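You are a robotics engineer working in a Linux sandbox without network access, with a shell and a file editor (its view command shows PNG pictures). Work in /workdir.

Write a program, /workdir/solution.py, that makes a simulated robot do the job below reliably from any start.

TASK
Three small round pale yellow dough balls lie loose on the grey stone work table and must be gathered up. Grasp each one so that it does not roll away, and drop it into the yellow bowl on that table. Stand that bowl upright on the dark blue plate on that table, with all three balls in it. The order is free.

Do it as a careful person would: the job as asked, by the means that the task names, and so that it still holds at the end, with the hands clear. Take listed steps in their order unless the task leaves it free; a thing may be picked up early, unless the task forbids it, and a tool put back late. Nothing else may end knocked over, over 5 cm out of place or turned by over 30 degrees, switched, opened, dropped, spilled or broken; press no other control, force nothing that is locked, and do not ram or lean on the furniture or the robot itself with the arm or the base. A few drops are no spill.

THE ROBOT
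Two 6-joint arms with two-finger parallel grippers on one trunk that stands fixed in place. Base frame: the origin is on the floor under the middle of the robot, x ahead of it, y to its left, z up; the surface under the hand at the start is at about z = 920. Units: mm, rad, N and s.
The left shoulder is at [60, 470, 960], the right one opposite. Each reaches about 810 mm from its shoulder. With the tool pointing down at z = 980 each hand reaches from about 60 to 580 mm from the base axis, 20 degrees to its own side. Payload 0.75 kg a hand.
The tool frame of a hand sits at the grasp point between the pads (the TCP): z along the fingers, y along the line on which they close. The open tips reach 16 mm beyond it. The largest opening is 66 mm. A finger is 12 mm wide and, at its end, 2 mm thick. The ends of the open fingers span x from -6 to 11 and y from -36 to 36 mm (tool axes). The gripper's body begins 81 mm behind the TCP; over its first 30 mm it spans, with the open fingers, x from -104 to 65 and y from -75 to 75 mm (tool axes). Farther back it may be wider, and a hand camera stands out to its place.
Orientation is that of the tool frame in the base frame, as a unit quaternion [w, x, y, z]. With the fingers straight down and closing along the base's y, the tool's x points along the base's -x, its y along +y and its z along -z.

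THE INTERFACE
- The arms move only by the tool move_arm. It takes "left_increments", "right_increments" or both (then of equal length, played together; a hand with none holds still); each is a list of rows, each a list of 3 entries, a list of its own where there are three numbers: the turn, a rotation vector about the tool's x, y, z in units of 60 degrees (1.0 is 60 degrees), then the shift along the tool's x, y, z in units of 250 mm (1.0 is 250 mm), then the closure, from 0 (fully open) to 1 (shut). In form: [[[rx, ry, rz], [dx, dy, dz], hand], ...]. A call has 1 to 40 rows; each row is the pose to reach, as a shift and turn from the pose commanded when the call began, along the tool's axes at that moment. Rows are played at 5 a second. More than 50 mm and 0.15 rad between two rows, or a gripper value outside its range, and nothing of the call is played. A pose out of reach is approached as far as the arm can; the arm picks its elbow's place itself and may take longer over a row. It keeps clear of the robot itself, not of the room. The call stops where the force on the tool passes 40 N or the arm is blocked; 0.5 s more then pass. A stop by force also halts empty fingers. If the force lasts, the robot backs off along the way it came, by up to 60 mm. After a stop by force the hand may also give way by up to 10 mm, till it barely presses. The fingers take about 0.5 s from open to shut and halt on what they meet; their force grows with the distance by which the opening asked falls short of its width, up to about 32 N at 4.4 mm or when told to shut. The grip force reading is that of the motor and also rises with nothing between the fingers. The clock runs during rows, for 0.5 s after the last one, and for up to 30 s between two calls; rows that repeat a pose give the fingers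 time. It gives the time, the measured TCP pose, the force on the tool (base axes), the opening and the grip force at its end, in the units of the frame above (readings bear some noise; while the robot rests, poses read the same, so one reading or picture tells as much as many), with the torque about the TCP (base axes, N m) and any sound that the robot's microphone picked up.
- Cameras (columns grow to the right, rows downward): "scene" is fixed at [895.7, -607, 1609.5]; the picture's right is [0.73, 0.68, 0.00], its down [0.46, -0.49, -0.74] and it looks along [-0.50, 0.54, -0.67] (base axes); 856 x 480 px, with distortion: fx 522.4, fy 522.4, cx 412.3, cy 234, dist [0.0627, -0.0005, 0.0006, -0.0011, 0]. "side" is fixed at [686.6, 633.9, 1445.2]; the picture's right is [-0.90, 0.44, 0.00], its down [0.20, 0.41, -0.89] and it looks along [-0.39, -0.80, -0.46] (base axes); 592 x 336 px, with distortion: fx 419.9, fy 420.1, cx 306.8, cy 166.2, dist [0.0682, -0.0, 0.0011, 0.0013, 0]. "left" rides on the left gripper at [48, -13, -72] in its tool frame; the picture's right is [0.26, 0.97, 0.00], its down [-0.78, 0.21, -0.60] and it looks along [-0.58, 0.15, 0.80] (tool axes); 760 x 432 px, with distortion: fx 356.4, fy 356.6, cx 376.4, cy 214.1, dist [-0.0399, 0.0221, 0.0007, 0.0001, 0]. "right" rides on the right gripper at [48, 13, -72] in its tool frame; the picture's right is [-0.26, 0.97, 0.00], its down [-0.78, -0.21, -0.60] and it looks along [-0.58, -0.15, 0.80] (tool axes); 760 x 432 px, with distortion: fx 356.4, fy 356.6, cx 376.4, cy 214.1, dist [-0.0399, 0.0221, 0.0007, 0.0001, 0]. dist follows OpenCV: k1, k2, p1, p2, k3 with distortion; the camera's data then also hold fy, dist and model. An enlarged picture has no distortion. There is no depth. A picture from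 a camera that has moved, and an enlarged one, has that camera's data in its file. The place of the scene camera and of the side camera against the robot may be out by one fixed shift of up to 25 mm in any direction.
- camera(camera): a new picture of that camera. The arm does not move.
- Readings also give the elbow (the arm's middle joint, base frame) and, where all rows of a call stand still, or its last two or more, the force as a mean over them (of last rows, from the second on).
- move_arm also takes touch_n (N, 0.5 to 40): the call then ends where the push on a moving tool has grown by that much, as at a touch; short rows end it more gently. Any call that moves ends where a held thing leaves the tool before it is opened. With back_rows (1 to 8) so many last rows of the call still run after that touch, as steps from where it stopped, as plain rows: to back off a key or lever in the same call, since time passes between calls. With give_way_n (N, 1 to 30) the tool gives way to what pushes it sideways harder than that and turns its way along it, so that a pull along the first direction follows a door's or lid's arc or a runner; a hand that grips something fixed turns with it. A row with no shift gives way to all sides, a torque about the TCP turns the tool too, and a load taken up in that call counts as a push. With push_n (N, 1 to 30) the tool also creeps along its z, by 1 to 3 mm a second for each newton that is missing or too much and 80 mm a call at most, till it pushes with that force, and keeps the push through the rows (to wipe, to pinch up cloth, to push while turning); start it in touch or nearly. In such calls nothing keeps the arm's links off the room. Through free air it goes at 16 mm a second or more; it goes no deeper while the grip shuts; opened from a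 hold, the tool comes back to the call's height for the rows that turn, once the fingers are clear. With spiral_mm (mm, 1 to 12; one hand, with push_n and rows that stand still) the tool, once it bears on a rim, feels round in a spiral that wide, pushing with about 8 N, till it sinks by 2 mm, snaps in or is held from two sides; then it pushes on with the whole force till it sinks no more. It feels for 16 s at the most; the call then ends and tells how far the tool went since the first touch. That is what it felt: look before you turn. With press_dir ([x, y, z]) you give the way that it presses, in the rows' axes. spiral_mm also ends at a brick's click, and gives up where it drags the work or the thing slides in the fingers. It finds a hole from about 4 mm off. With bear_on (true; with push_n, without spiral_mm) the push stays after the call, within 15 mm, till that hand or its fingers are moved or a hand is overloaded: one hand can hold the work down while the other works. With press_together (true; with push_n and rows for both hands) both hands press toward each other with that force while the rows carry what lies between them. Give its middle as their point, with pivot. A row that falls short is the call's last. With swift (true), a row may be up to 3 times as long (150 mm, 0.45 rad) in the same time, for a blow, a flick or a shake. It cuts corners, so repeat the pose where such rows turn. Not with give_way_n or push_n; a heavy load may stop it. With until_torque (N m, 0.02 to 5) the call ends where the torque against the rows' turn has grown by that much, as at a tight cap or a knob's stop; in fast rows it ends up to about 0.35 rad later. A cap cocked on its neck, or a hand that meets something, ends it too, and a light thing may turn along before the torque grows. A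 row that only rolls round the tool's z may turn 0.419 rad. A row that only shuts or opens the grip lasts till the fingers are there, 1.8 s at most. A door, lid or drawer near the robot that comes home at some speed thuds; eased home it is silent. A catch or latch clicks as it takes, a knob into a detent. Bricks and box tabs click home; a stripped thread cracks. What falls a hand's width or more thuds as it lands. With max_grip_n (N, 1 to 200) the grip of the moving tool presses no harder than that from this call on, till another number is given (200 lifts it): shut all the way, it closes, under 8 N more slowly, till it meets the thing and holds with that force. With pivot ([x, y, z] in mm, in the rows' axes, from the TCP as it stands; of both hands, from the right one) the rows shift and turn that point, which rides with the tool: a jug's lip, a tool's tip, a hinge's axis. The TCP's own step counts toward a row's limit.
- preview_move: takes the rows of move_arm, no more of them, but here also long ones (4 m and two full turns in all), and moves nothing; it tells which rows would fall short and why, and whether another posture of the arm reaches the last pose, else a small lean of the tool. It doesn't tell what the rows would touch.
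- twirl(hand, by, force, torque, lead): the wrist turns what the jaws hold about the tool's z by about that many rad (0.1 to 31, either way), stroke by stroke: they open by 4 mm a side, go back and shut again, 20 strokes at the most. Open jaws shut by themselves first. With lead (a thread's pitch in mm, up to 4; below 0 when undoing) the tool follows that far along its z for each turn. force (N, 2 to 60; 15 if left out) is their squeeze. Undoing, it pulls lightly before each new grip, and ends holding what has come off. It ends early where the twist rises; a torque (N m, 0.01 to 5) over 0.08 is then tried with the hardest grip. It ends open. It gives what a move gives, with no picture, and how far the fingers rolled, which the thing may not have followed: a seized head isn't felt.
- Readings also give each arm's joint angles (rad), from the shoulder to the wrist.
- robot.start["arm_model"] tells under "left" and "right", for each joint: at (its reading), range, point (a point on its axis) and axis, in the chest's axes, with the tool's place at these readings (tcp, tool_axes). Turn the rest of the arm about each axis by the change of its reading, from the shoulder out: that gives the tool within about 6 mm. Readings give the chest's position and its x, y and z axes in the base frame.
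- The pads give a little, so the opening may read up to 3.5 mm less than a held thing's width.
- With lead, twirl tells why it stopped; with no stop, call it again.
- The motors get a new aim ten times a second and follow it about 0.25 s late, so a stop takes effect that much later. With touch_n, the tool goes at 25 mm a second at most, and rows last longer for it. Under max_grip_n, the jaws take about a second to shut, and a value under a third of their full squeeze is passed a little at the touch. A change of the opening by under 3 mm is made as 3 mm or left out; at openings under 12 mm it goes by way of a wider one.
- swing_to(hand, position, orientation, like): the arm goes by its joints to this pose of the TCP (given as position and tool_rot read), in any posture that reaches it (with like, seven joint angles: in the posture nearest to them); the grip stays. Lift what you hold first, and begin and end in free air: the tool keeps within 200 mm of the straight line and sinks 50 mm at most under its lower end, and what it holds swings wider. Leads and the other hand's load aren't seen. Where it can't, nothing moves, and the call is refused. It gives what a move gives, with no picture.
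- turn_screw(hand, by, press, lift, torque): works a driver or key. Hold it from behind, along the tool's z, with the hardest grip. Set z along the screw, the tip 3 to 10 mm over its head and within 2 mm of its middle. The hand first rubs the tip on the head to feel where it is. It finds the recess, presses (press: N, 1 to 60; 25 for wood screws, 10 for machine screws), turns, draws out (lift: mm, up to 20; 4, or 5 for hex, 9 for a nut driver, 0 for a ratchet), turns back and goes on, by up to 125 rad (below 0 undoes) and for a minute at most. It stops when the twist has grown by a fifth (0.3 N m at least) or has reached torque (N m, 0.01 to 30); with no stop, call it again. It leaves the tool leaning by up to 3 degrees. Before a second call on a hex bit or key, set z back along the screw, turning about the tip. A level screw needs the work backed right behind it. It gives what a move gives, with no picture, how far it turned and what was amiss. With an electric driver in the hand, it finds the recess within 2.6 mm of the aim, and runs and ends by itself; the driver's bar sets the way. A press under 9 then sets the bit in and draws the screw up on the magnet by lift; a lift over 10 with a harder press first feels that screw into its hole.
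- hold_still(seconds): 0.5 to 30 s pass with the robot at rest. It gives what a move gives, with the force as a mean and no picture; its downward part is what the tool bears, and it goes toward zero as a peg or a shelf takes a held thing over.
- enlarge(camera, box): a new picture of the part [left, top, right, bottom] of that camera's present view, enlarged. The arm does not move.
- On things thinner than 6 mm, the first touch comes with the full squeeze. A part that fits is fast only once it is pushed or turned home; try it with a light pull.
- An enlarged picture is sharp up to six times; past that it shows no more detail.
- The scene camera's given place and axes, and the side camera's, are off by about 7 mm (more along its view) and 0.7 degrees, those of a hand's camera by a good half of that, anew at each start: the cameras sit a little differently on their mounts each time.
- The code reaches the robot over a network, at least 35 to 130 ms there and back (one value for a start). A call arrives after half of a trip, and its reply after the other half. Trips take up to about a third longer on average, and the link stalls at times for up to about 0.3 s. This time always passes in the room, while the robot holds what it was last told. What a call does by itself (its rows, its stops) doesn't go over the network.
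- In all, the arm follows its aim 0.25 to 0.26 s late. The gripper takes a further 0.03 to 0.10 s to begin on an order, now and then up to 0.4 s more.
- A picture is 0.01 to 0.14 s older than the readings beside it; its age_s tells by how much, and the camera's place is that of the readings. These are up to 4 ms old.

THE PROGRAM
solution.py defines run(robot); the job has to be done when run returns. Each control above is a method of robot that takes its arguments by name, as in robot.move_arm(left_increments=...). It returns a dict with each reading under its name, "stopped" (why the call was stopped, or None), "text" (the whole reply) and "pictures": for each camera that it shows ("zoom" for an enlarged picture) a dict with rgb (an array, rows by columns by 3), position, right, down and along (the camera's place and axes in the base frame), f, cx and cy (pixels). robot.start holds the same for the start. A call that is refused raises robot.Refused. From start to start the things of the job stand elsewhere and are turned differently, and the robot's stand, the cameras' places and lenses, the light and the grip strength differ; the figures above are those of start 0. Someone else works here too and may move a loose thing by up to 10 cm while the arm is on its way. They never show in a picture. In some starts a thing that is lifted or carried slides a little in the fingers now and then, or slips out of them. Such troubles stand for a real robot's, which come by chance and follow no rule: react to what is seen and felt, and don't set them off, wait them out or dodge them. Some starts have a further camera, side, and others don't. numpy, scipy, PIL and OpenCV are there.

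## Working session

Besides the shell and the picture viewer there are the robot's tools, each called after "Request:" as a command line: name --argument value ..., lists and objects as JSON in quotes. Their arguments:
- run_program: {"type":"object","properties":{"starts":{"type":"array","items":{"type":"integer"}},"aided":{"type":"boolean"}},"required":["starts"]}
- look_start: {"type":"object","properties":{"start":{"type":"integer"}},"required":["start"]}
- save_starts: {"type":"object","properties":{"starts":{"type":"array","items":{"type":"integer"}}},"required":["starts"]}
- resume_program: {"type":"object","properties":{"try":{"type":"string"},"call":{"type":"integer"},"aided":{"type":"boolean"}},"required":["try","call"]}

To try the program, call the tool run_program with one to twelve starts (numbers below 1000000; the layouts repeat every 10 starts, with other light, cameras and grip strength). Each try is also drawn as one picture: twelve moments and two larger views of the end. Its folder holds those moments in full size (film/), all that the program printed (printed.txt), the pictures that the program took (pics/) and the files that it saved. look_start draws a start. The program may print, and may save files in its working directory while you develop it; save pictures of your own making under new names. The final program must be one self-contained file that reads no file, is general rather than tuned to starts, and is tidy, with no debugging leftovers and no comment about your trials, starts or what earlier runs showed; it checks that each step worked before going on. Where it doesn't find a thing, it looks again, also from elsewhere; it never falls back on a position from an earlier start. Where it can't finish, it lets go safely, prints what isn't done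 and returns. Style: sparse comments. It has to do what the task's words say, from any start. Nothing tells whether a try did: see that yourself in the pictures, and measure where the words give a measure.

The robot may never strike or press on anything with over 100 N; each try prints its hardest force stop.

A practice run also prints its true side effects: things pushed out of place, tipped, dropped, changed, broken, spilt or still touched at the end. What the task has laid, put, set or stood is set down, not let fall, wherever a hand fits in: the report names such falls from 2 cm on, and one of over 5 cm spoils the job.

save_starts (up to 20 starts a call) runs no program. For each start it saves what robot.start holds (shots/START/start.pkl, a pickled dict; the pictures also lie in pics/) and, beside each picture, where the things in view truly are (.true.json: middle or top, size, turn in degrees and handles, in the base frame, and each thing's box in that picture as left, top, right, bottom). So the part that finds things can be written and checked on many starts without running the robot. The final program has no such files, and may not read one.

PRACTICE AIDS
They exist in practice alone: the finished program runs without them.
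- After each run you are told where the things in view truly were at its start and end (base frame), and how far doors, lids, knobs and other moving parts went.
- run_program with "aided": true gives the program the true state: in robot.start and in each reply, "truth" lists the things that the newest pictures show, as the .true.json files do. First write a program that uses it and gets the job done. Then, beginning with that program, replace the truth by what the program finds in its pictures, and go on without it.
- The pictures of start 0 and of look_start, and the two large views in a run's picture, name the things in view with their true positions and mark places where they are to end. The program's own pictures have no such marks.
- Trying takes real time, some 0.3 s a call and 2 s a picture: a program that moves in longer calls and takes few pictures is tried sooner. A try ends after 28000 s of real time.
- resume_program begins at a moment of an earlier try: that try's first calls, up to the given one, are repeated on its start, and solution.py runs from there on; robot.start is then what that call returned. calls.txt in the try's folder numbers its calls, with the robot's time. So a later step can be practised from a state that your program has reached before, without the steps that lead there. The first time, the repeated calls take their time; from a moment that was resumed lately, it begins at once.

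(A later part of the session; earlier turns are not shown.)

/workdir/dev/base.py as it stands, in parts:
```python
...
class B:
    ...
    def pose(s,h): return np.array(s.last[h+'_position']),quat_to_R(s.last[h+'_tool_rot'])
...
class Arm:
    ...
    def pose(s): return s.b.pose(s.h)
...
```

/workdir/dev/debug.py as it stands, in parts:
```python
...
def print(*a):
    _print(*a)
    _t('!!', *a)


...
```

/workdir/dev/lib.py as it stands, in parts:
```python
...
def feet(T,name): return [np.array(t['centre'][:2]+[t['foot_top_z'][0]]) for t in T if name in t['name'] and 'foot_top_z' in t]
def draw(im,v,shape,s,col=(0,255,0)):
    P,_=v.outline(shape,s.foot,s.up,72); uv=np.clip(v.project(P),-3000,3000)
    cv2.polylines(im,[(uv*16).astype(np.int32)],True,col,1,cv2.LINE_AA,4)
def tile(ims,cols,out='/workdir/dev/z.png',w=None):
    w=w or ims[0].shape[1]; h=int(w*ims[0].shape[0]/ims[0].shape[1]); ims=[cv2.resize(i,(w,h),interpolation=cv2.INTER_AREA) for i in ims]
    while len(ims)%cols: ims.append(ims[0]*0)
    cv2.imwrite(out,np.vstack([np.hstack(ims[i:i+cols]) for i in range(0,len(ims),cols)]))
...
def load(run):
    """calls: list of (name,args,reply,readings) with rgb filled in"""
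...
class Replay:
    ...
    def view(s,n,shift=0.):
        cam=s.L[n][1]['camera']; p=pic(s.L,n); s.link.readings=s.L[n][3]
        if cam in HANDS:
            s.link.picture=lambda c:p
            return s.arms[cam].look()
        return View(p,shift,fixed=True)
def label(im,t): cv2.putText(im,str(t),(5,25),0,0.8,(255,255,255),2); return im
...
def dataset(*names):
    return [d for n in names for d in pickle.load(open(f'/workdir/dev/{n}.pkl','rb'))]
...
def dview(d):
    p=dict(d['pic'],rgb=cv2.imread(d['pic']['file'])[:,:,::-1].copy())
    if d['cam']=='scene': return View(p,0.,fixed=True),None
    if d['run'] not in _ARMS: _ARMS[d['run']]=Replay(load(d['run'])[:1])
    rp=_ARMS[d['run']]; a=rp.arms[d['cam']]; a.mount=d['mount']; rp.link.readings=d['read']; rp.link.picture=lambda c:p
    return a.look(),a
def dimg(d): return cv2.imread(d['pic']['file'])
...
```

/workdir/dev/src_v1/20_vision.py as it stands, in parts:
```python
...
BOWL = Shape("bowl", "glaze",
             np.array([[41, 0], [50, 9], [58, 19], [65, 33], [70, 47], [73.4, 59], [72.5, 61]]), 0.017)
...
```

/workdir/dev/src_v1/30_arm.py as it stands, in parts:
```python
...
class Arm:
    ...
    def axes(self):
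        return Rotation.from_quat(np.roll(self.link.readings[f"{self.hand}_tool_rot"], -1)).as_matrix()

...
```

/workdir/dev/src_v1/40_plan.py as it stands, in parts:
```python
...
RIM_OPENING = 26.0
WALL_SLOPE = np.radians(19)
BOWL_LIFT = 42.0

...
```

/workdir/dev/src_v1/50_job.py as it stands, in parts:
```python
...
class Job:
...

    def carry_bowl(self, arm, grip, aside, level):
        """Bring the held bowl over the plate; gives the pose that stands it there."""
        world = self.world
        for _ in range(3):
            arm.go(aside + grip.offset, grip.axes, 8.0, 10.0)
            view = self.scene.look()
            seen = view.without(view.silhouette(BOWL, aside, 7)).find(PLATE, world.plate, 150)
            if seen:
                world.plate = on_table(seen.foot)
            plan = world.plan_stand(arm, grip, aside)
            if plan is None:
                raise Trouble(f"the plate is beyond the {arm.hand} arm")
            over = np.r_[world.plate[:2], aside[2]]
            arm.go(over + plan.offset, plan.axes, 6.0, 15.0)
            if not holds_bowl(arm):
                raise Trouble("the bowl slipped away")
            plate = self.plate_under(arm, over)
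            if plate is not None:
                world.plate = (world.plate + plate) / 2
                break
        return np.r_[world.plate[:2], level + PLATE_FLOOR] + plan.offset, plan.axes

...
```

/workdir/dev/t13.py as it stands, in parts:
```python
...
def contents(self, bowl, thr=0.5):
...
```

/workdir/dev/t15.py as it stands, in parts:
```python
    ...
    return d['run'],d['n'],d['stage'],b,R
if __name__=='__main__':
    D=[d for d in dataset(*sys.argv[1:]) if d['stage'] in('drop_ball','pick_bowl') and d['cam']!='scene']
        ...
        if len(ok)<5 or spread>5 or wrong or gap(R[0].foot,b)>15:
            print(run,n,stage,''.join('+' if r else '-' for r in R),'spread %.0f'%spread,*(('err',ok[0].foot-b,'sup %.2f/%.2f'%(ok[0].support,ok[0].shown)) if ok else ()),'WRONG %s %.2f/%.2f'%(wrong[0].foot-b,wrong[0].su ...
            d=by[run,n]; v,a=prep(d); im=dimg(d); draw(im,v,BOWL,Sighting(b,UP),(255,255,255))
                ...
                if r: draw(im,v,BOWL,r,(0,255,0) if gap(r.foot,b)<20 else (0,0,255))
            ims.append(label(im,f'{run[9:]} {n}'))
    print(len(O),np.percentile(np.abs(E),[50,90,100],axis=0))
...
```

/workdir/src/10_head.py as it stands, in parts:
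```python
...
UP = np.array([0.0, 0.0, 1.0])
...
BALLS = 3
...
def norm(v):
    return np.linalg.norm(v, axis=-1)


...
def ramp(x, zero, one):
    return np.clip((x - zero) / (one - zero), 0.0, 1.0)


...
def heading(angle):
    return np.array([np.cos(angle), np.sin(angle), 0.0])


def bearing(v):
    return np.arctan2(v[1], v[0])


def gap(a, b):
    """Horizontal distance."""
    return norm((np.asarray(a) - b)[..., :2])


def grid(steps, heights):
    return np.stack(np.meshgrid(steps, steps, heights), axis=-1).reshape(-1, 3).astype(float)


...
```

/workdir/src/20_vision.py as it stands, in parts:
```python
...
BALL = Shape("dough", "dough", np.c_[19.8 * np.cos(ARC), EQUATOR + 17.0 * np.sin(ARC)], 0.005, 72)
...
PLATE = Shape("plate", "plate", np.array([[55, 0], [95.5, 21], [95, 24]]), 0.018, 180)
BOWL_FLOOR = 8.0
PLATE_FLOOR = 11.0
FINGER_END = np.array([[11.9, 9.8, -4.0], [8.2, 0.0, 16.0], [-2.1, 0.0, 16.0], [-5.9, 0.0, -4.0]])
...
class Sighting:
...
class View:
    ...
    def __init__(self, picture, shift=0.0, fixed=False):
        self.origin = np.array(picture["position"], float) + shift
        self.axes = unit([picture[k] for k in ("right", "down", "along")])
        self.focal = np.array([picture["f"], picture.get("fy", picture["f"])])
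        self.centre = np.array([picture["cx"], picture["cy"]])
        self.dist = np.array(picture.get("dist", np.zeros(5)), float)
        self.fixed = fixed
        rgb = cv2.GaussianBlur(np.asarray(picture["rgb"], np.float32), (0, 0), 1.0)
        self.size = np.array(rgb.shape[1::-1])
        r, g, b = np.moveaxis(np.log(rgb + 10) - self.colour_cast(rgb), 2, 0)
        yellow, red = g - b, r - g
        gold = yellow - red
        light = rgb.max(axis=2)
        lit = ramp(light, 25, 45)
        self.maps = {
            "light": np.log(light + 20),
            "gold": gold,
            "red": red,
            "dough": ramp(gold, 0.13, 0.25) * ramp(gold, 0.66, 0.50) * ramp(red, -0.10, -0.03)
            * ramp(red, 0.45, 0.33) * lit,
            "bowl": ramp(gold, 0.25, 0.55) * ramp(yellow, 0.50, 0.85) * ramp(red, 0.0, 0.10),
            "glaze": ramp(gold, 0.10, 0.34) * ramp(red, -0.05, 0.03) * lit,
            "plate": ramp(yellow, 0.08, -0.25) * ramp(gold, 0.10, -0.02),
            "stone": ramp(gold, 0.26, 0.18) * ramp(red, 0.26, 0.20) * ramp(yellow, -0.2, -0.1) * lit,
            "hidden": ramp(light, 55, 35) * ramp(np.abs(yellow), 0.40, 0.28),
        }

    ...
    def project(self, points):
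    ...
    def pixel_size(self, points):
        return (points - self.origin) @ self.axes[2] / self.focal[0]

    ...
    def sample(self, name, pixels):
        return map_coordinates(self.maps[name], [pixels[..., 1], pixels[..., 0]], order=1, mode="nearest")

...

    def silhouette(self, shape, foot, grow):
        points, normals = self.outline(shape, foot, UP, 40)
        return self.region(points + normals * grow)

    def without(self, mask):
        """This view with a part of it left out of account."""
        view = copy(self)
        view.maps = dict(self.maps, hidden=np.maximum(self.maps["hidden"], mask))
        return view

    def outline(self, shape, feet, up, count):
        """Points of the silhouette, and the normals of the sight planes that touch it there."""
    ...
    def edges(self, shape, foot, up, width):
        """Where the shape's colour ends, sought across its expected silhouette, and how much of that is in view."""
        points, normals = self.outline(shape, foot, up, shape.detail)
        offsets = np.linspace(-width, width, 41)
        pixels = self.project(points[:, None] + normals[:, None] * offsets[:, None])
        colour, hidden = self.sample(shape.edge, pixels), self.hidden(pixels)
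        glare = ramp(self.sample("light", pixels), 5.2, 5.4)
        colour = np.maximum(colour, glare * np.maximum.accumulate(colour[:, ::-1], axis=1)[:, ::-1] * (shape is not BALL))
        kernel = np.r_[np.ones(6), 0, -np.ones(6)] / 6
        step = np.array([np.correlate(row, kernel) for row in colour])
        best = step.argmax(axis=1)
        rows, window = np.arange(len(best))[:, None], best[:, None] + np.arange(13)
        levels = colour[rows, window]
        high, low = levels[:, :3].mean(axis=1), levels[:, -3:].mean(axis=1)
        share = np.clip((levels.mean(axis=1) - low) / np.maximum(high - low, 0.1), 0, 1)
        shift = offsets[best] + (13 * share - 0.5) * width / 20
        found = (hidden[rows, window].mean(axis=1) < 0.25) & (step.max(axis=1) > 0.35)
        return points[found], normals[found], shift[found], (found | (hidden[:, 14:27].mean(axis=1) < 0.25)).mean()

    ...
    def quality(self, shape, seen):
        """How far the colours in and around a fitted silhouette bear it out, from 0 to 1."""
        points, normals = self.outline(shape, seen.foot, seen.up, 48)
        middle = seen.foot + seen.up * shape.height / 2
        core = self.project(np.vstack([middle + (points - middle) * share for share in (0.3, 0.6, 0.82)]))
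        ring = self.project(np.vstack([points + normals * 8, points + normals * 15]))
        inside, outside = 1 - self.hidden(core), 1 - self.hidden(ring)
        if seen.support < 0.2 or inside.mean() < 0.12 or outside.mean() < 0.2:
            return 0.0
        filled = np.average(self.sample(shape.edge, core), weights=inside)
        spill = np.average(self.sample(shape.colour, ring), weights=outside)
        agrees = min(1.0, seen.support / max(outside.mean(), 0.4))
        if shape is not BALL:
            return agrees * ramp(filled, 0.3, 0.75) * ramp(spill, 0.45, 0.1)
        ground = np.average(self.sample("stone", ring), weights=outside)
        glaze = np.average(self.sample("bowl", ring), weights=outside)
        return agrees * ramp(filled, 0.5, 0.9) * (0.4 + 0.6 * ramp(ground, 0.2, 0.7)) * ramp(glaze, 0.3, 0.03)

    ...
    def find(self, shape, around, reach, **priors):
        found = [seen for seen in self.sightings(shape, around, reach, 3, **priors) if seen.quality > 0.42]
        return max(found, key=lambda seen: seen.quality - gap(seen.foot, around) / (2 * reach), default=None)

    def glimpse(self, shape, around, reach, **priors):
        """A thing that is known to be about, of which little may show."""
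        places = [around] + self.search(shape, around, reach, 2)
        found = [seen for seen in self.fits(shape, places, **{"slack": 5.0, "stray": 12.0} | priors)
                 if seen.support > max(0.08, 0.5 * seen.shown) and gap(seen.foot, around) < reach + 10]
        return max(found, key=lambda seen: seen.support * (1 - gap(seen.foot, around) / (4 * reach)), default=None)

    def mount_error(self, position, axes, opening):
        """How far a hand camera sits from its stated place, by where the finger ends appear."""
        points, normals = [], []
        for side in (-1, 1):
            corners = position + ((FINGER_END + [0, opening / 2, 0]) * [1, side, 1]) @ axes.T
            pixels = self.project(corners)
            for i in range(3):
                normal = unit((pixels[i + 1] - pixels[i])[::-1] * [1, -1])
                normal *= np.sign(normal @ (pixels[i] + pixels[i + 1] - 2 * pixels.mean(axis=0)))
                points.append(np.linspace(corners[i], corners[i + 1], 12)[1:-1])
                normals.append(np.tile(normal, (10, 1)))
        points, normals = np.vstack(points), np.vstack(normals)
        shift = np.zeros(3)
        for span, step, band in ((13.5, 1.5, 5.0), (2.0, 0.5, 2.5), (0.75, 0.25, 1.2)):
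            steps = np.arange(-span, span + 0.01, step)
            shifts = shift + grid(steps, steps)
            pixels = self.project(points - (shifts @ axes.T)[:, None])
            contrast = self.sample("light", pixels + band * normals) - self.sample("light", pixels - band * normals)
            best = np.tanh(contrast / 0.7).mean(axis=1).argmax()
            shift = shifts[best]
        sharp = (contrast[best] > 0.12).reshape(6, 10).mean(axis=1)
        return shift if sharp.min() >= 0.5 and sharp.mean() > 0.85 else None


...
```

View /workdir/dev/z.png

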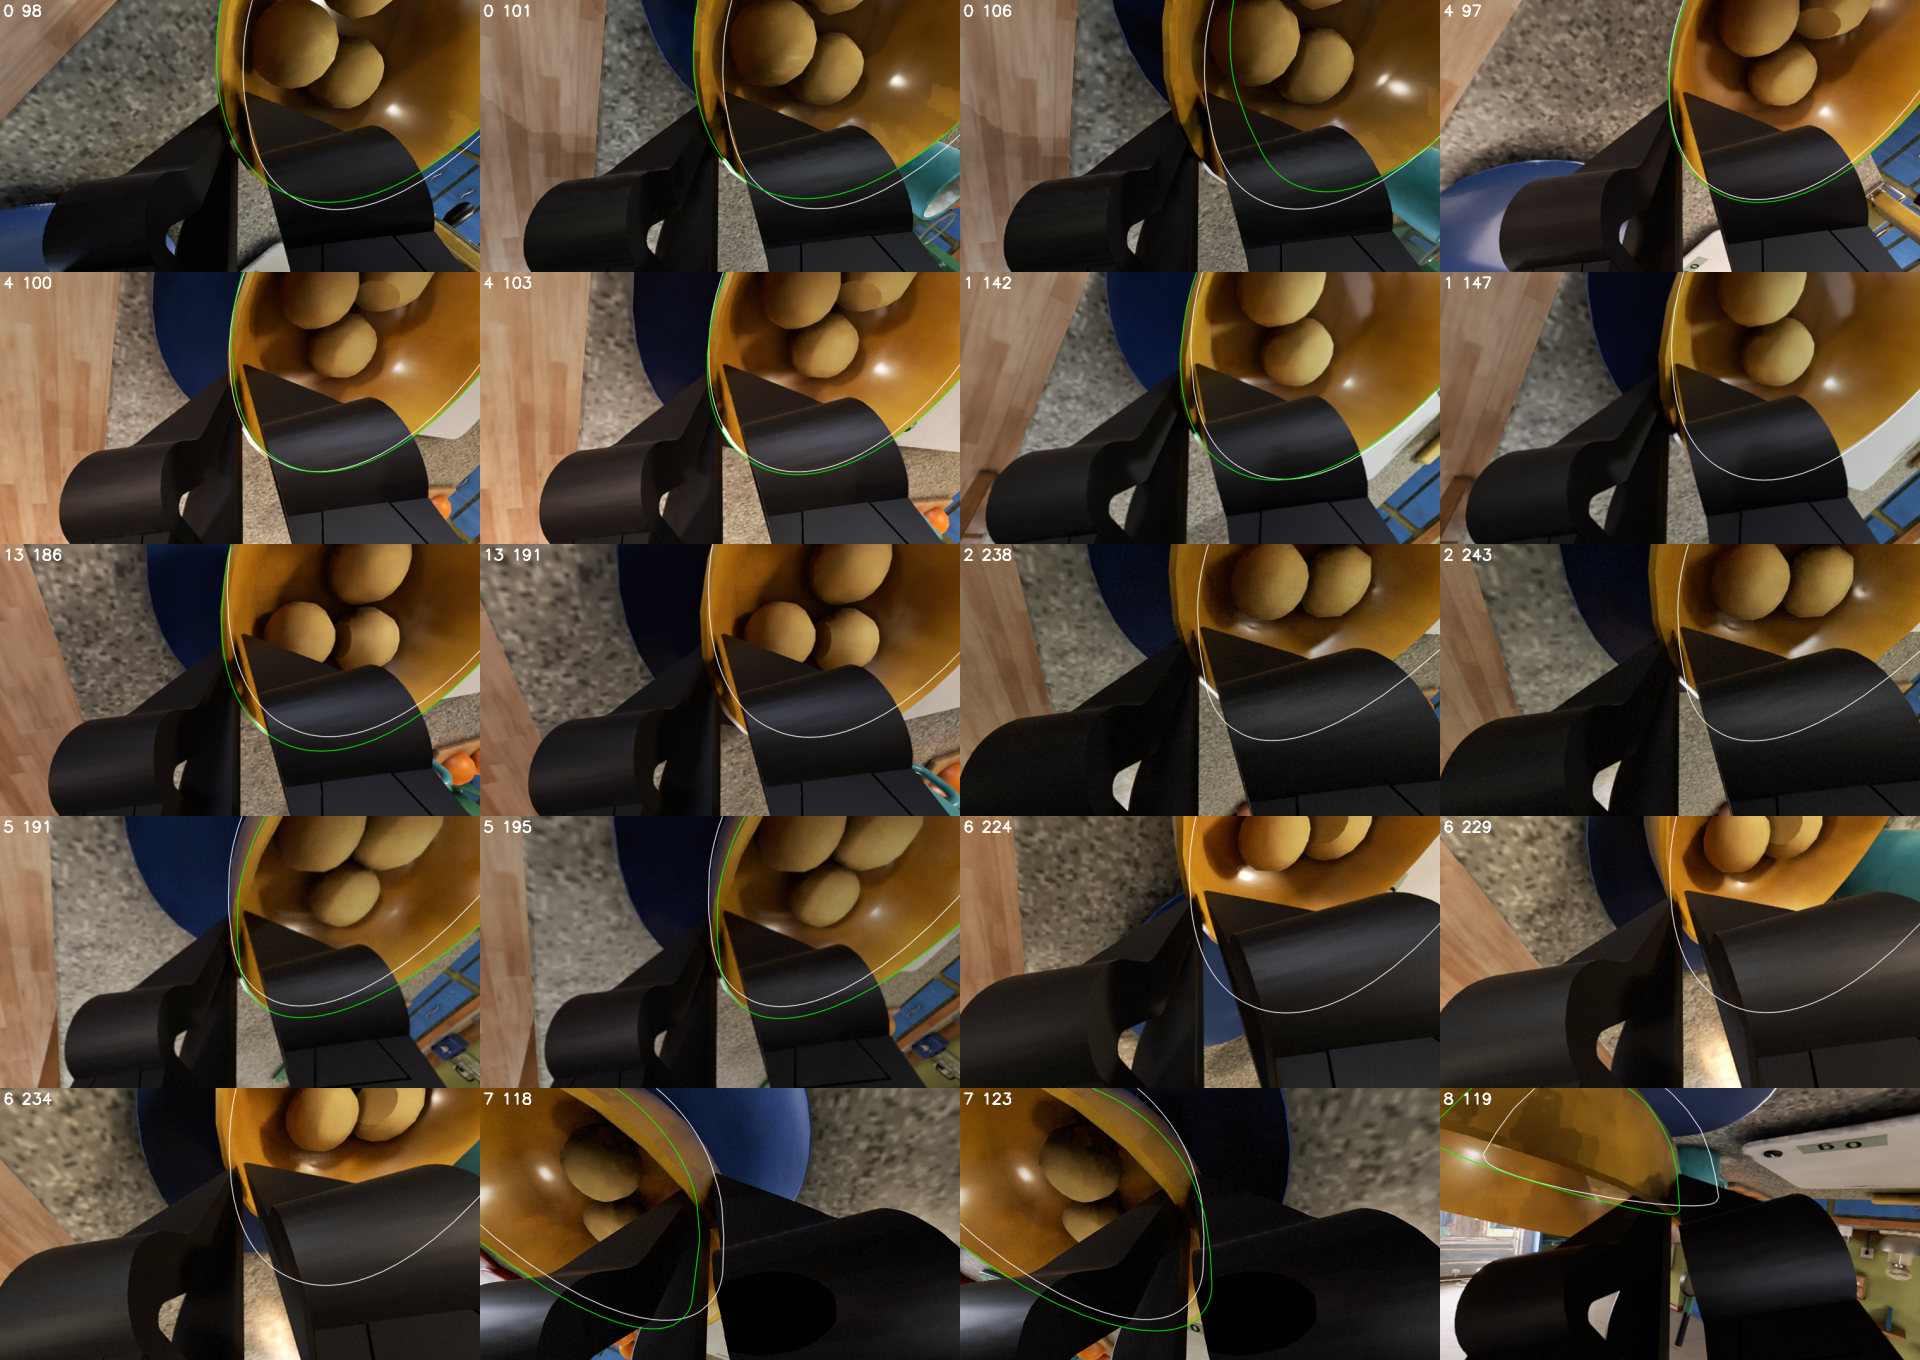

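```bash
cd /workdir/dev && cat > t16.py <<'E'
from lib import *
def sag(self, foot, pinch):
    evidence = (self.maps["glaze"] - 0.4) * (1 - self.maps["hidden"])
    down = -UP - heading(bearing(pinch - foot)) * np.tan(WALL_SLOPE)
    return max(range(-16, 45, 2), key=lambda drop: (evidence * self.silhouette(BOWL, foot + down * drop, 0)).sum())
ims=[]
for run in sorted(os.listdir('../runs')):
    if not re.match(sys.argv[1],run): continue
    L=load(run); rp=Replay(L); ref=None
    for n,(name,args,o,last) in enumerate(L):
        if name!='camera' or args['camera']=='scene': continue
        h=args['camera']; w=last[h+'_width']; T=o['truth']; b=[t for t in T if 'bowl' in t['name']]
        if w>35 or not b: continue
        b=b[0]; v=rp.view(n); a=rp.arms[h]
        if w>12:
            s=v.glimpse(BOWL,feet(T,'bowl')[0],30)
            if s: ref=((s.foot-a.position)@a.axes,UP@a.axes,s.foot+UP*30.5-np.array(b['centre']),sag(v,s.foot,a.position))
            continue
        if ref is None: continue
        foot,up=a.position+a.axes@ref[0],a.axes@ref[1]
        c=np.array(b['centre'])+ref[2]
        print(run,n,'true tilt',b['tilt'],'true drop of centre %.0f'%-(c-foot-up*30.5)[2],'sag',sag(v,foot,a.position),'ref',ref[3])
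E
python3 t16.py '00[67]'
```

```text
006_start0 98 true tilt 6 true drop of centre -6 sag 4 ref 4
006_start0 101 true tilt 6 true drop of centre -4 sag 4 ref 4
006_start0 106 true tilt 10 true drop of centre -8 sag 0 ref 4
006_start4 97 true tilt 1 true drop of centre -2 sag -4 ref -2
006_start4 100 true tilt 1 true drop of centre -2 sag -4 ref -2
006_start4 103 true tilt 2 true drop of centre -2 sag -4 ref -2
007_start1 142 true tilt 4 true drop of centre -4 sag 0 ref 8
007_start1 147 true tilt 5 true drop of centre -4 sag 0 ref 8
007_start13 186 true tilt 3 true drop of centre -2 sag -4 ref 0
007_start13 191 true tilt 4 true drop of centre -2 sag -6 ref 0
007_start2 238 true tilt 3 true drop of centre 10 sag 12 ref -2
007_start2 243 true tilt 6 true drop of centre 9 sag 8 ref -2
007_start5 191 true tilt 5 true drop of centre -7 sag -10 ref 0
007_start5 195 true tilt 6 true drop of centre -7 sag -10 ref 0
007_start6 224 true tilt 10 true drop of centre 16 sag 30 ref -2
007_start6 229 true tilt 13 true drop of centre 23 sag 44 ref -2
007_start6 234 true tilt 8 true drop of centre 11 sag 18 ref -2
007_start7 118 true tilt 4 true drop of centre -5 sag -14 ref -2
007_start7 123 true tilt 4 true drop of centre -5 sag -10 ref -2
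007_start8 119 true tilt 15 true drop of centre -28 sag -16 ref 0
007_start8 124 true tilt 16 true drop of centre -28 sag -16 ref 0
```

View /workdir/dev/z1.png

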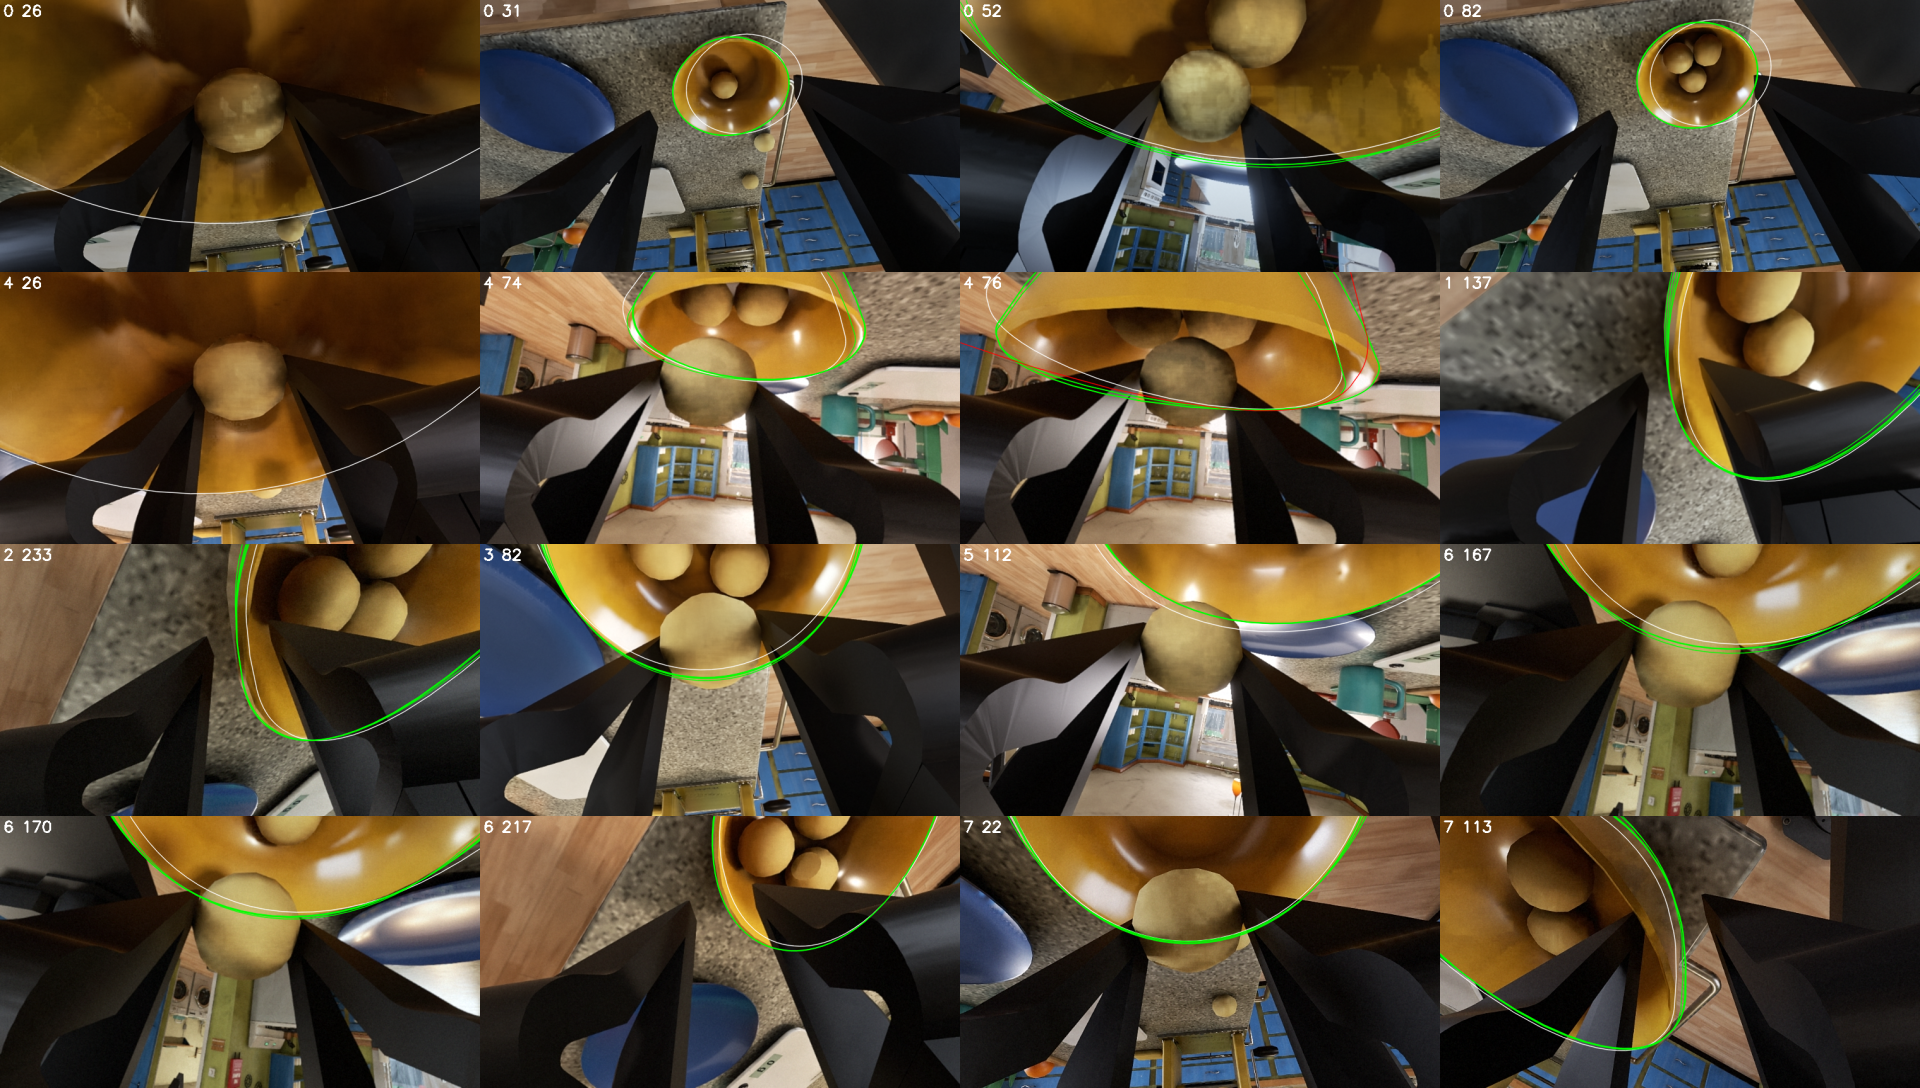

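```bash
cd /workdir && python3 - <<'E'
p='src/20_vision.py'; s=open(p).read()
s=s.replace('''    def silhouette(self, shape, foot, grow):
        points, normals = self.outline(shape, foot, UP, 40)
''','''    def silhouette(self, shape, foot, grow, up=UP):
        points, normals = self.outline(shape, foot, up, 40)
''')
s=s.replace('''        glare = ramp(self.sample("light", pixels), 5.2, 5.4)
        colour = np.maximum(colour, glare * np.maximum.accumulate(colour[:, ::-1], axis=1)[:, ::-1] * (shape is not BALL))
''','''        if shape is not BALL:
            glare = ramp(self.sample("light", pixels), 5.2, 5.4)
            colour = np.maximum(colour, glare * np.maximum.accumulate(colour[:, ::-1], axis=1)[:, ::-1])
''')
s=s.replace('''    def mount_error(self''','''    def contents(self, bowl):
        """The balls in the bowl, from its foot; unlike glare they have sharp edges and an even colour."""
        spots = grid(np.arange(-46, 47, 2), [BOWL_FLOOR, BOWL_FLOOR + 20])
        spots = spots[gap(spots, 0) < 46]
        middles = (bowl + spots + UP * BALL.height / 2)[:, None]
        points, normals = self.outline(BALL, bowl + spots, UP, 24)
        across = points[:, :, None] + normals[:, :, None] * np.arange(-6, 7, 1.5)[:, None]
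        light = self.sample("light", self.project(across))
        steps = light[..., :-2] - light[..., 2:]
        sharp = np.abs(steps[..., 2:-2] - (steps[..., :-4] + steps[..., 4:]) / 2).max(axis=-1)
        core = np.hstack([middles + (points - middles) * share for share in (0.2, 0.5, 0.75)])
        gold = self.sample("gold", self.project(core))
        usual = np.median(gold, axis=1, keepdims=True)
        even = ramp(np.abs(gold - usual), 0.12, 0.05) * ramp(usual, 0.1, 0.2) * ramp(usual, 0.7, 0.55)
        score = ramp(sharp, 0.03, 0.10).mean(axis=1) * even.mean(axis=1)
        pixels, balls = self.project(middles[:, 0]), []
        while len(balls) < BALLS and score.max() > 0.66:
            balls.append(spots[score.argmax()])
            score[norm(pixels - pixels[score.argmax()]) * self.pixel_size(bowl) < 26] = 0
        return balls

    def sag(self, foot, up, pinch):
        """By how much a bowl that is pinched at its rim hangs lower than in this pose."""
        evidence = (self.maps["glaze"] - 0.4) * (1 - self.maps["hidden"])
        down = -UP - heading(bearing(pinch - foot)) * np.tan(WALL_SLOPE)
        return max(range(-20, 45, 2), key=lambda sag: (evidence * self.silhouette(BOWL, foot + down * sag, 0, up)).sum())

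    def mount_error(self''')
s=s.replace('''BOWL_FLOOR = 8.0
''','''WALL_SLOPE = np.radians(18)
BOWL_FLOOR = 8.0
''')
open(p,'w').write(s)
p='src/40_plan.py'; s=open(p).read()
s=s.replace('''WALL_SLOPE = np.radians(19)
''','')
open(p,'w').write(s)
E
cd dev; cat > t17.py <<'E'
from lib import *
from multiprocessing import Pool
def prep(d):
    v,a=dview(d); T=d['truth']; b=[t for t in T if 'bowl' in t['name']]; p=feet(T,'plate')
    if not b or not p: return None
    b=np.array(b[0]['centre'])-UP*30.5; p=p[0]
    if gap(b,p)>100: return None
    if a is None or a.width>50:
        s=v.find(BOWL,b,80)
        if s is None: return None
        v.origin=v.origin+b-s.foot
    return v.without(v.silhouette(BOWL,b,5 if a is None or a.width>50 else 8)),b,p
def one(d):
    o=prep(d)
    if not o: return None
    v,b,p=o; rng=np.random.default_rng(d['n'])
    return d['run'],d['n'],d['stage'],d['cam'],p,[v.glimpse(PLATE,p+heading(rng.uniform(0,7))*off,100) for off in (0,10,10,25,25,70,70)]
if __name__=='__main__':
    D=[d for d in dataset(*sys.argv[1:]) if d['stage'] in('survey','carry_bowl','move_bowl')]
    with Pool(2) as p: O=[o for o in p.map(one,D,chunksize=10) if o]
    ims=[]; by={(d['run'],d['n']):d for d in D}
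    for run,n,stage,cam,p,R in O:
        ok=[r for r in R if r]
        print(run,n,stage,cam,' '.join('%2.0f'%gap(r.foot,p) if r else ' -' for r in R),*((ok[0].foot-p,'sup %.2f/%.2f'%(ok[0].support,ok[0].shown)) if ok else ()))
        if len(ok)<5 or max(gap(r.foot,p) for r in ok)>14:
            d=by[run,n]; v,_,_=prep(d); im=dimg(d); draw(im,v,PLATE,Sighting(p,UP),(255,255,255))
            im[v.maps['hidden']>.5]//=2; im[v.maps['hidden']>.5,2]+=50
            for r in ok: draw(im,v,PLATE,r,(0,255,0) if gap(r.foot,p)<14 else (0,0,255))
            if cam=='scene': im=cv2.resize(cv2.getRectSubPix(im,(285,162),tuple(map(float,v.project(p[None])[0]))),(760,432))
            ims.append(label(im,f'{run[9:]} {n}'))
    if ims: tile(ims[:20],4,w=480)
E
time python3 t17.py set1
```

```text
006_start0 101 move_bowl right  4  4  5  5  5  5  4 [ 0.8 -3.9  0. ] sup 0.09/0.09
006_start0 102 move_bowl scene 13 11 14  3 14 14 14 [11.6 -6.9  0. ] sup 0.24/0.36
006_start0 106 move_bowl right  3  4  3  4  7  4 11 [ 0.4 -3.3  0. ] sup 0.11/0.11
006_start0 111 move_bowl right  0  0  1  1  1  1  1 [-0.5 -0.2 -0.9] sup 0.16/0.16
006_start0 113 survey scene  7  8  8  7  8  8  8 [4.8 5.7 0. ] sup 0.32/0.32
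006_start4 100 move_bowl right  2  2  2  4  3  3  3 [ 0.4 -1.9  0.1] sup 0.17/0.17
006_start4 101 move_bowl scene  5  5  5  5  5  5  5 [4.7 1.4 0. ] sup 0.52/0.54
006_start4 103 move_bowl right  3  3  3  6  6  4  6 [ 1.7 -2.6  0.2] sup 0.15/0.15
006_start4 108 move_bowl right  1  1  1  2  1  1  1 [-0.8  0.1 -0.4] sup 0.18/0.19
006_start4 110 survey scene  9  8 10  8  9  9 10 [7.2 5.1 0. ] sup 0.28/0.39
007_start1 142 carry_bowl right  5  5  6  5  5  6  7 [-2.  -4.9 -0.1] sup 0.14/0.14
007_start1 143 carry_bowl scene  6  5  6  8  7  6  6 [-3.6 -4.2  0. ] sup 0.25/0.29
007_start1 147 carry_bowl right  4  4  5  7  4  5  5 [-2.5 -3.6 -0.1] sup 0.11/0.11
007_start1 152 survey scene  7  7  7  8  8  7  7 [-1.9 -6.9  0. ] sup 0.21/0.21
007_start1 154 survey right  3  3  3  3  2  3  3 [-1.6 -2.2 -0.8] sup 0.20/0.21
007_start13 186 carry_bowl right  2  2  3  4  2  3  4 [ 0.7 -1.5  0.1] sup 0.16/0.16
007_start13 187 carry_bowl scene  7  7  7  7  7  7  7 [4.3 5.4 0. ] sup 0.44/0.52
007_start13 191 carry_bowl right  1  1  0  9  1  4  8 [-0.5 -0.2  0.1] sup 0.13/0.13
007_start13 196 survey scene 10 10  7 11 10  9 10 [8.8 5.1 0. ] sup 0.09/0.09
007_start13 198 survey right  1  1  -  1  0  1  - [-0.1 -0.6 -0.4] sup 0.08/0.10
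007_start2 238 carry_bowl right  5  5  5  7  5  7  5 [-1.5 -5.1 -1.6] sup 0.15/0.15
007_start2 239 carry_bowl scene  4  4  4  4  5  4  4 [ 4.1 -1.5  0. ] sup 0.49/0.52
007_start2 243 carry_bowl right  5  -  -  6  5  5  - [-3.7 -3.7 -0.1] sup 0.08/0.08
007_start2 248 survey scene  8  7  8  8  8  7  7 [ 7.5 -1.1  0. ] sup 0.43/0.43
007_start2 250 survey right  -  -  -  -  -  -  -
007_start5 191 carry_bowl right  4  5  4  7  6  6  6 [-0.7 -4.4 -1.4] sup 0.18/0.18
007_start5 195 carry_bowl right  4  3  3  6  5  3  7 [-3.1 -2.3 -0.2] sup 0.15/0.15
007_start5 200 survey scene  8  8  8  8  7  8  8 [7.4 1.6 0. ] sup 0.17/0.30
007_start5 202 survey right  3  3  3  3  3  3  3 [-2.2 -1.6  0.8] sup 0.18/0.23
007_start6 229 carry_bowl right  -  -  -  -  -  -  -
007_start6 230 carry_bowl scene 10 10 11 11 10 11 11 [5.7 8.8 0. ] sup 0.31/0.37
007_start6 234 carry_bowl right  -  -  -  -  -  -  -
007_start6 239 survey scene  6  5  5  7  7  7  5 [2.1 5.4 0. ] sup 0.21/0.38
007_start6 241 survey right  3  3  3  3  3  3  3 [-3.1 -0.7 -1. ] sup 0.22/0.33
007_start6 315 survey right  3  3  3  3  3  3  3 [-2.9 -0.8 -1.1] sup 0.27/0.36
007_start7 118 carry_bowl right  3  3  3  4  4  4  4 [-1.7  2.5 -0.5] sup 0.13/0.13
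007_start7 119 carry_bowl scene 10  9 10 11 10 10 10 [4.3 8.5 0. ] sup 0.28/0.31
007_start7 123 carry_bowl right  -  -  -  -  -  -  -
007_start7 128 survey scene  3  8  8  7  7  7  8 [-0.2  3.4  0. ] sup 0.14/0.16
007_start7 130 survey right  -  -  -  -  -  -  -
007_start8 119 carry_bowl right  4  6  3  8  7  6  5 [-4.2  0.1 -3.9] sup 0.15/0.16
007_start8 120 carry_bowl scene  1  2  0  3  2  2  2 [ 1.  -1.1  0. ] sup 0.19/0.19
007_start8 124 carry_bowl right 10 10  - 16 24  -  - [-9.9 -2.7 -3. ] sup 0.16/0.18
007_start8 129 survey scene  -  -  -  -  -  -  -
007_start8 131 survey right  -  -  -  1  1  -  - [-0.1  0.8 -4.4] sup 0.11/0.21
real	0m38.505s
user	1m3.126s
sys	0m4.654s
```

View /workdir/dev/z.png

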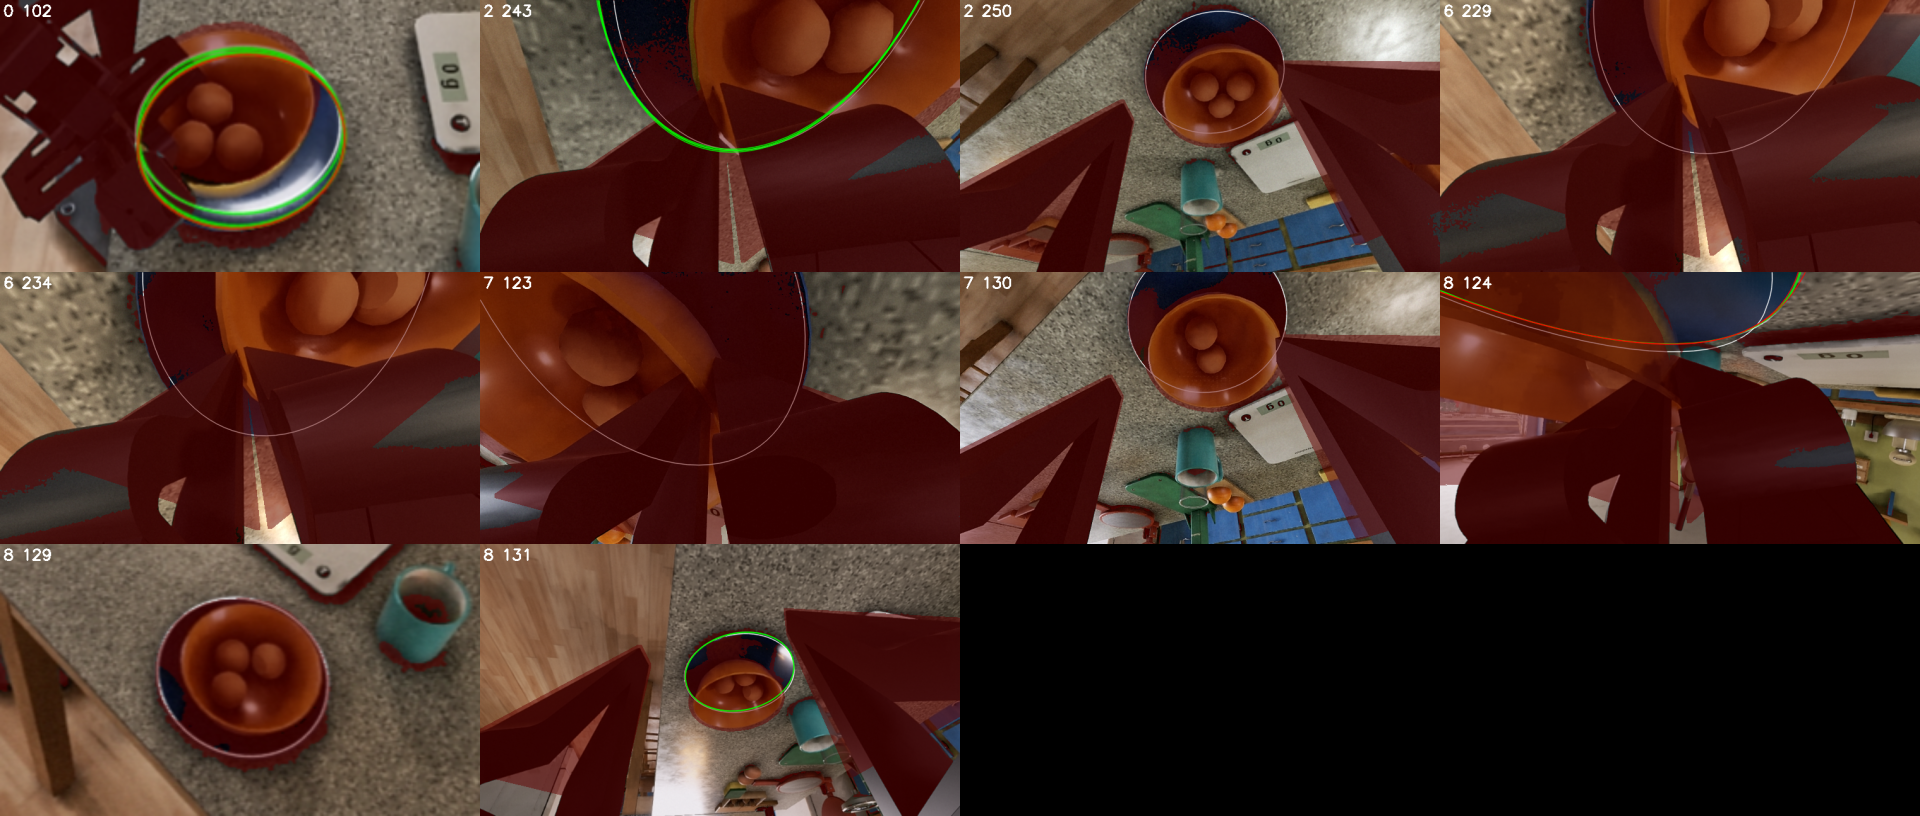

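```bash
cd /workdir/dev; cat > t18.py <<'E'
from lib import *
by={(d['run'],d['n']):d for d in dataset('set1')}
ims=[]
for run,n in (('007_start2',250),('007_start7',130),('007_start7',123),('007_start8',129),('007_start6',234),('007_start5',202),('007_start13',198),('007_start1',147),('007_start2',239)):
    d=by[run,n]; v,a=dview(d); y=v.maps['gold']+v.maps['red']; dark=np.exp(v.maps['light'])-20<55
    im=dimg(d); c=cv2.applyColorMap(np.clip((y+.5)*255/.8,0,255).astype(np.uint8),cv2.COLORMAP_TURBO); im[dark]=c[dark]
    bar=cv2.applyColorMap(np.tile(np.linspace(0,255,320).astype(np.uint8),(14,1)),cv2.COLORMAP_TURBO); bar[:,::40]=0; bar[:,200:203]=255; im[-14:,:320]=bar
    ims.append(label(im,f'{run[9:]} {n}'))
tile(ims,3,w=600)
E
python3 t18.py
```

```text
(no output)
```

View /workdir/dev/z.png

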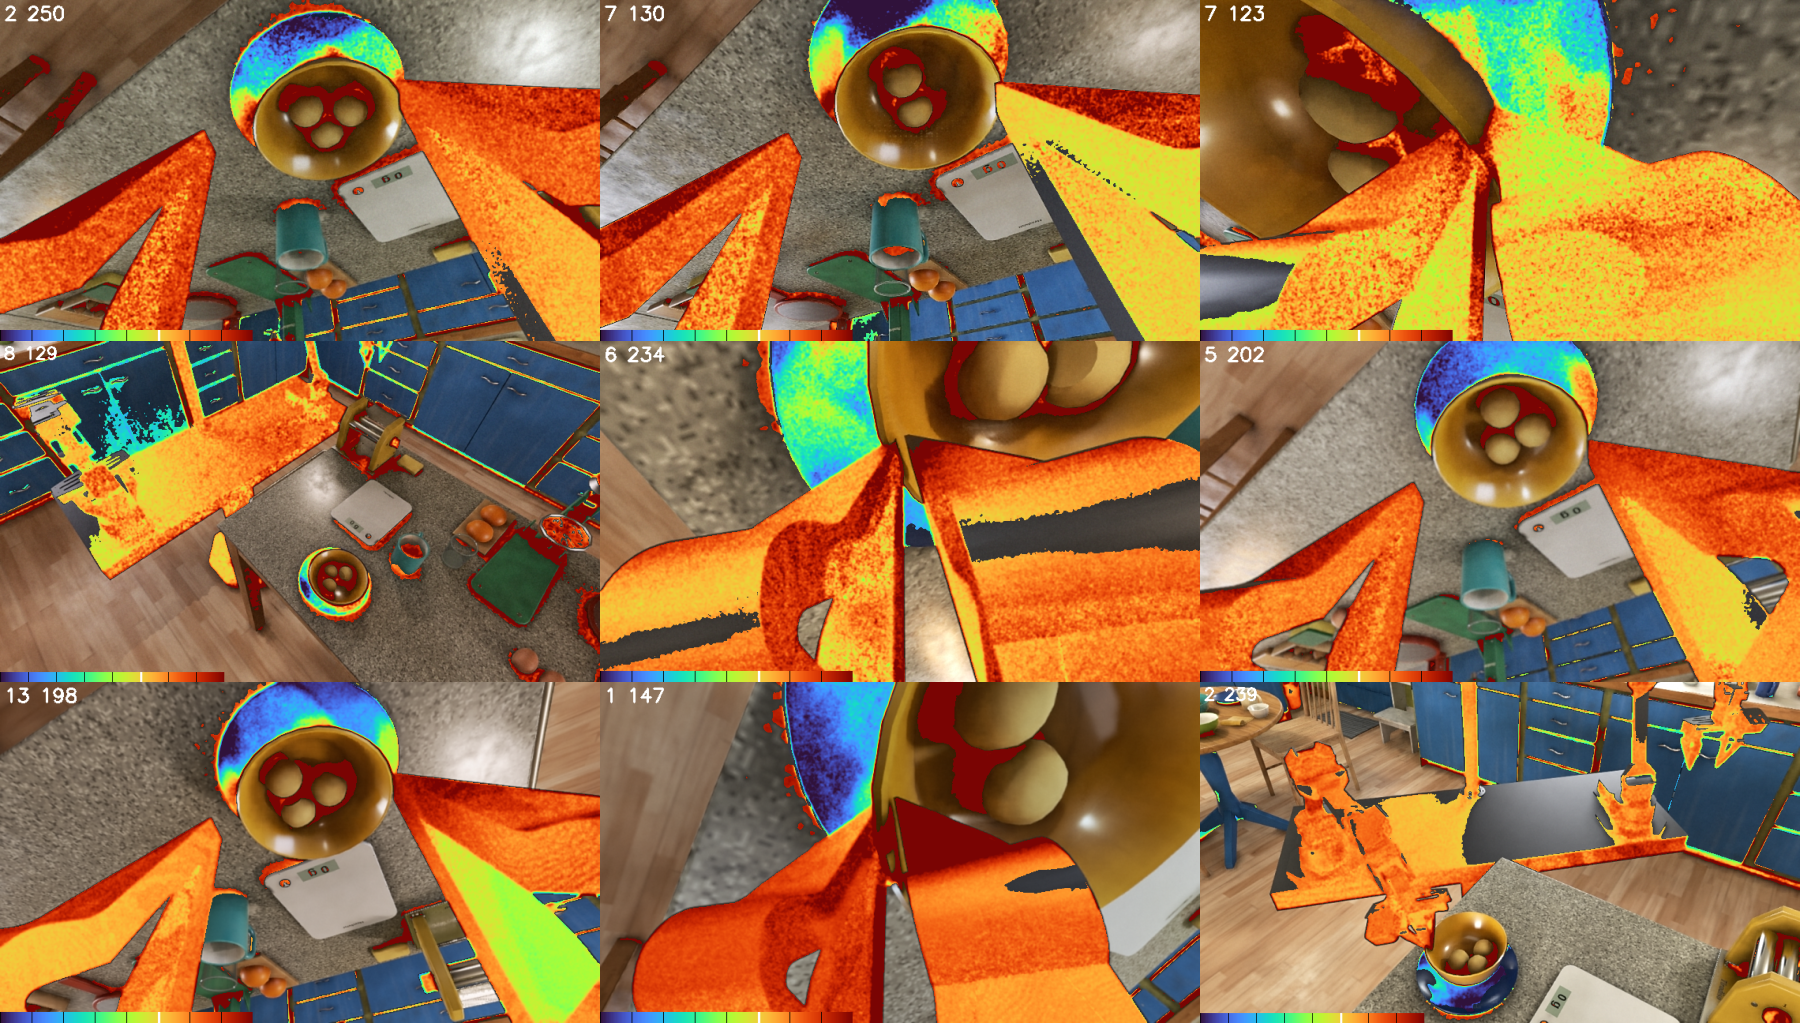

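```bash
cd /workdir && python3 - <<'E'
p='src/20_vision.py'; s=open(p).read()
s=s.replace('''"plate": ramp(yellow, 0.08, -0.25) *''','''"plate": ramp(yellow, 0.08, -0.20) *''')
s=s.replace('''ramp(light, 55, 35) * ramp(np.abs(yellow), 0.40, 0.28),''','''ramp(light, 52, 32) * ramp(yellow, -0.12, -0.02) * ramp(yellow, 0.44, 0.32),''')
open(p,'w').write(s)
E
python3 dev/t1.py 0 40 scene | tail -12; cd dev; python3 t17.py set1 | grep -- ' -  *[-0-9]* *[-0-9]* \|-$'
```

```text
37 scene  second bowl 0.54/0.90 off [  1. -10.] spread 9
38 scene  second bowl 0.42/0.92 off [-6.  8.] spread 5
good [0.5  0.55 0.61 0.85] {'bowl': array([0.76, 0.8 , 0.87, 0.95]), 'plate': array([0.66, 0.67, 0.72, 0.82])}
24
[[   0.66    9.    384.27   63.74]
 [   0.55   16.    368.47  -68.  ]
 [   0.55   12.    341.28   26.15]
 [   0.54    4.    440.77 -184.59]
 [   0.52    9.    351.44   16.18]
 [   0.51    2.    386.69   -0.56]
 [   0.49   26.    363.11  -81.18]
 [   0.48   31.    398.75 -144.93]]
007_start7 123 carry_bowl right  -  -  -  -  -  -  3 [-1.8  2.6  0. ] sup 0.11/0.11
007_start8 124 carry_bowl right 10  9  - 16 24 14  - [-9.9 -2.5 -2.9] sup 0.16/0.19
```

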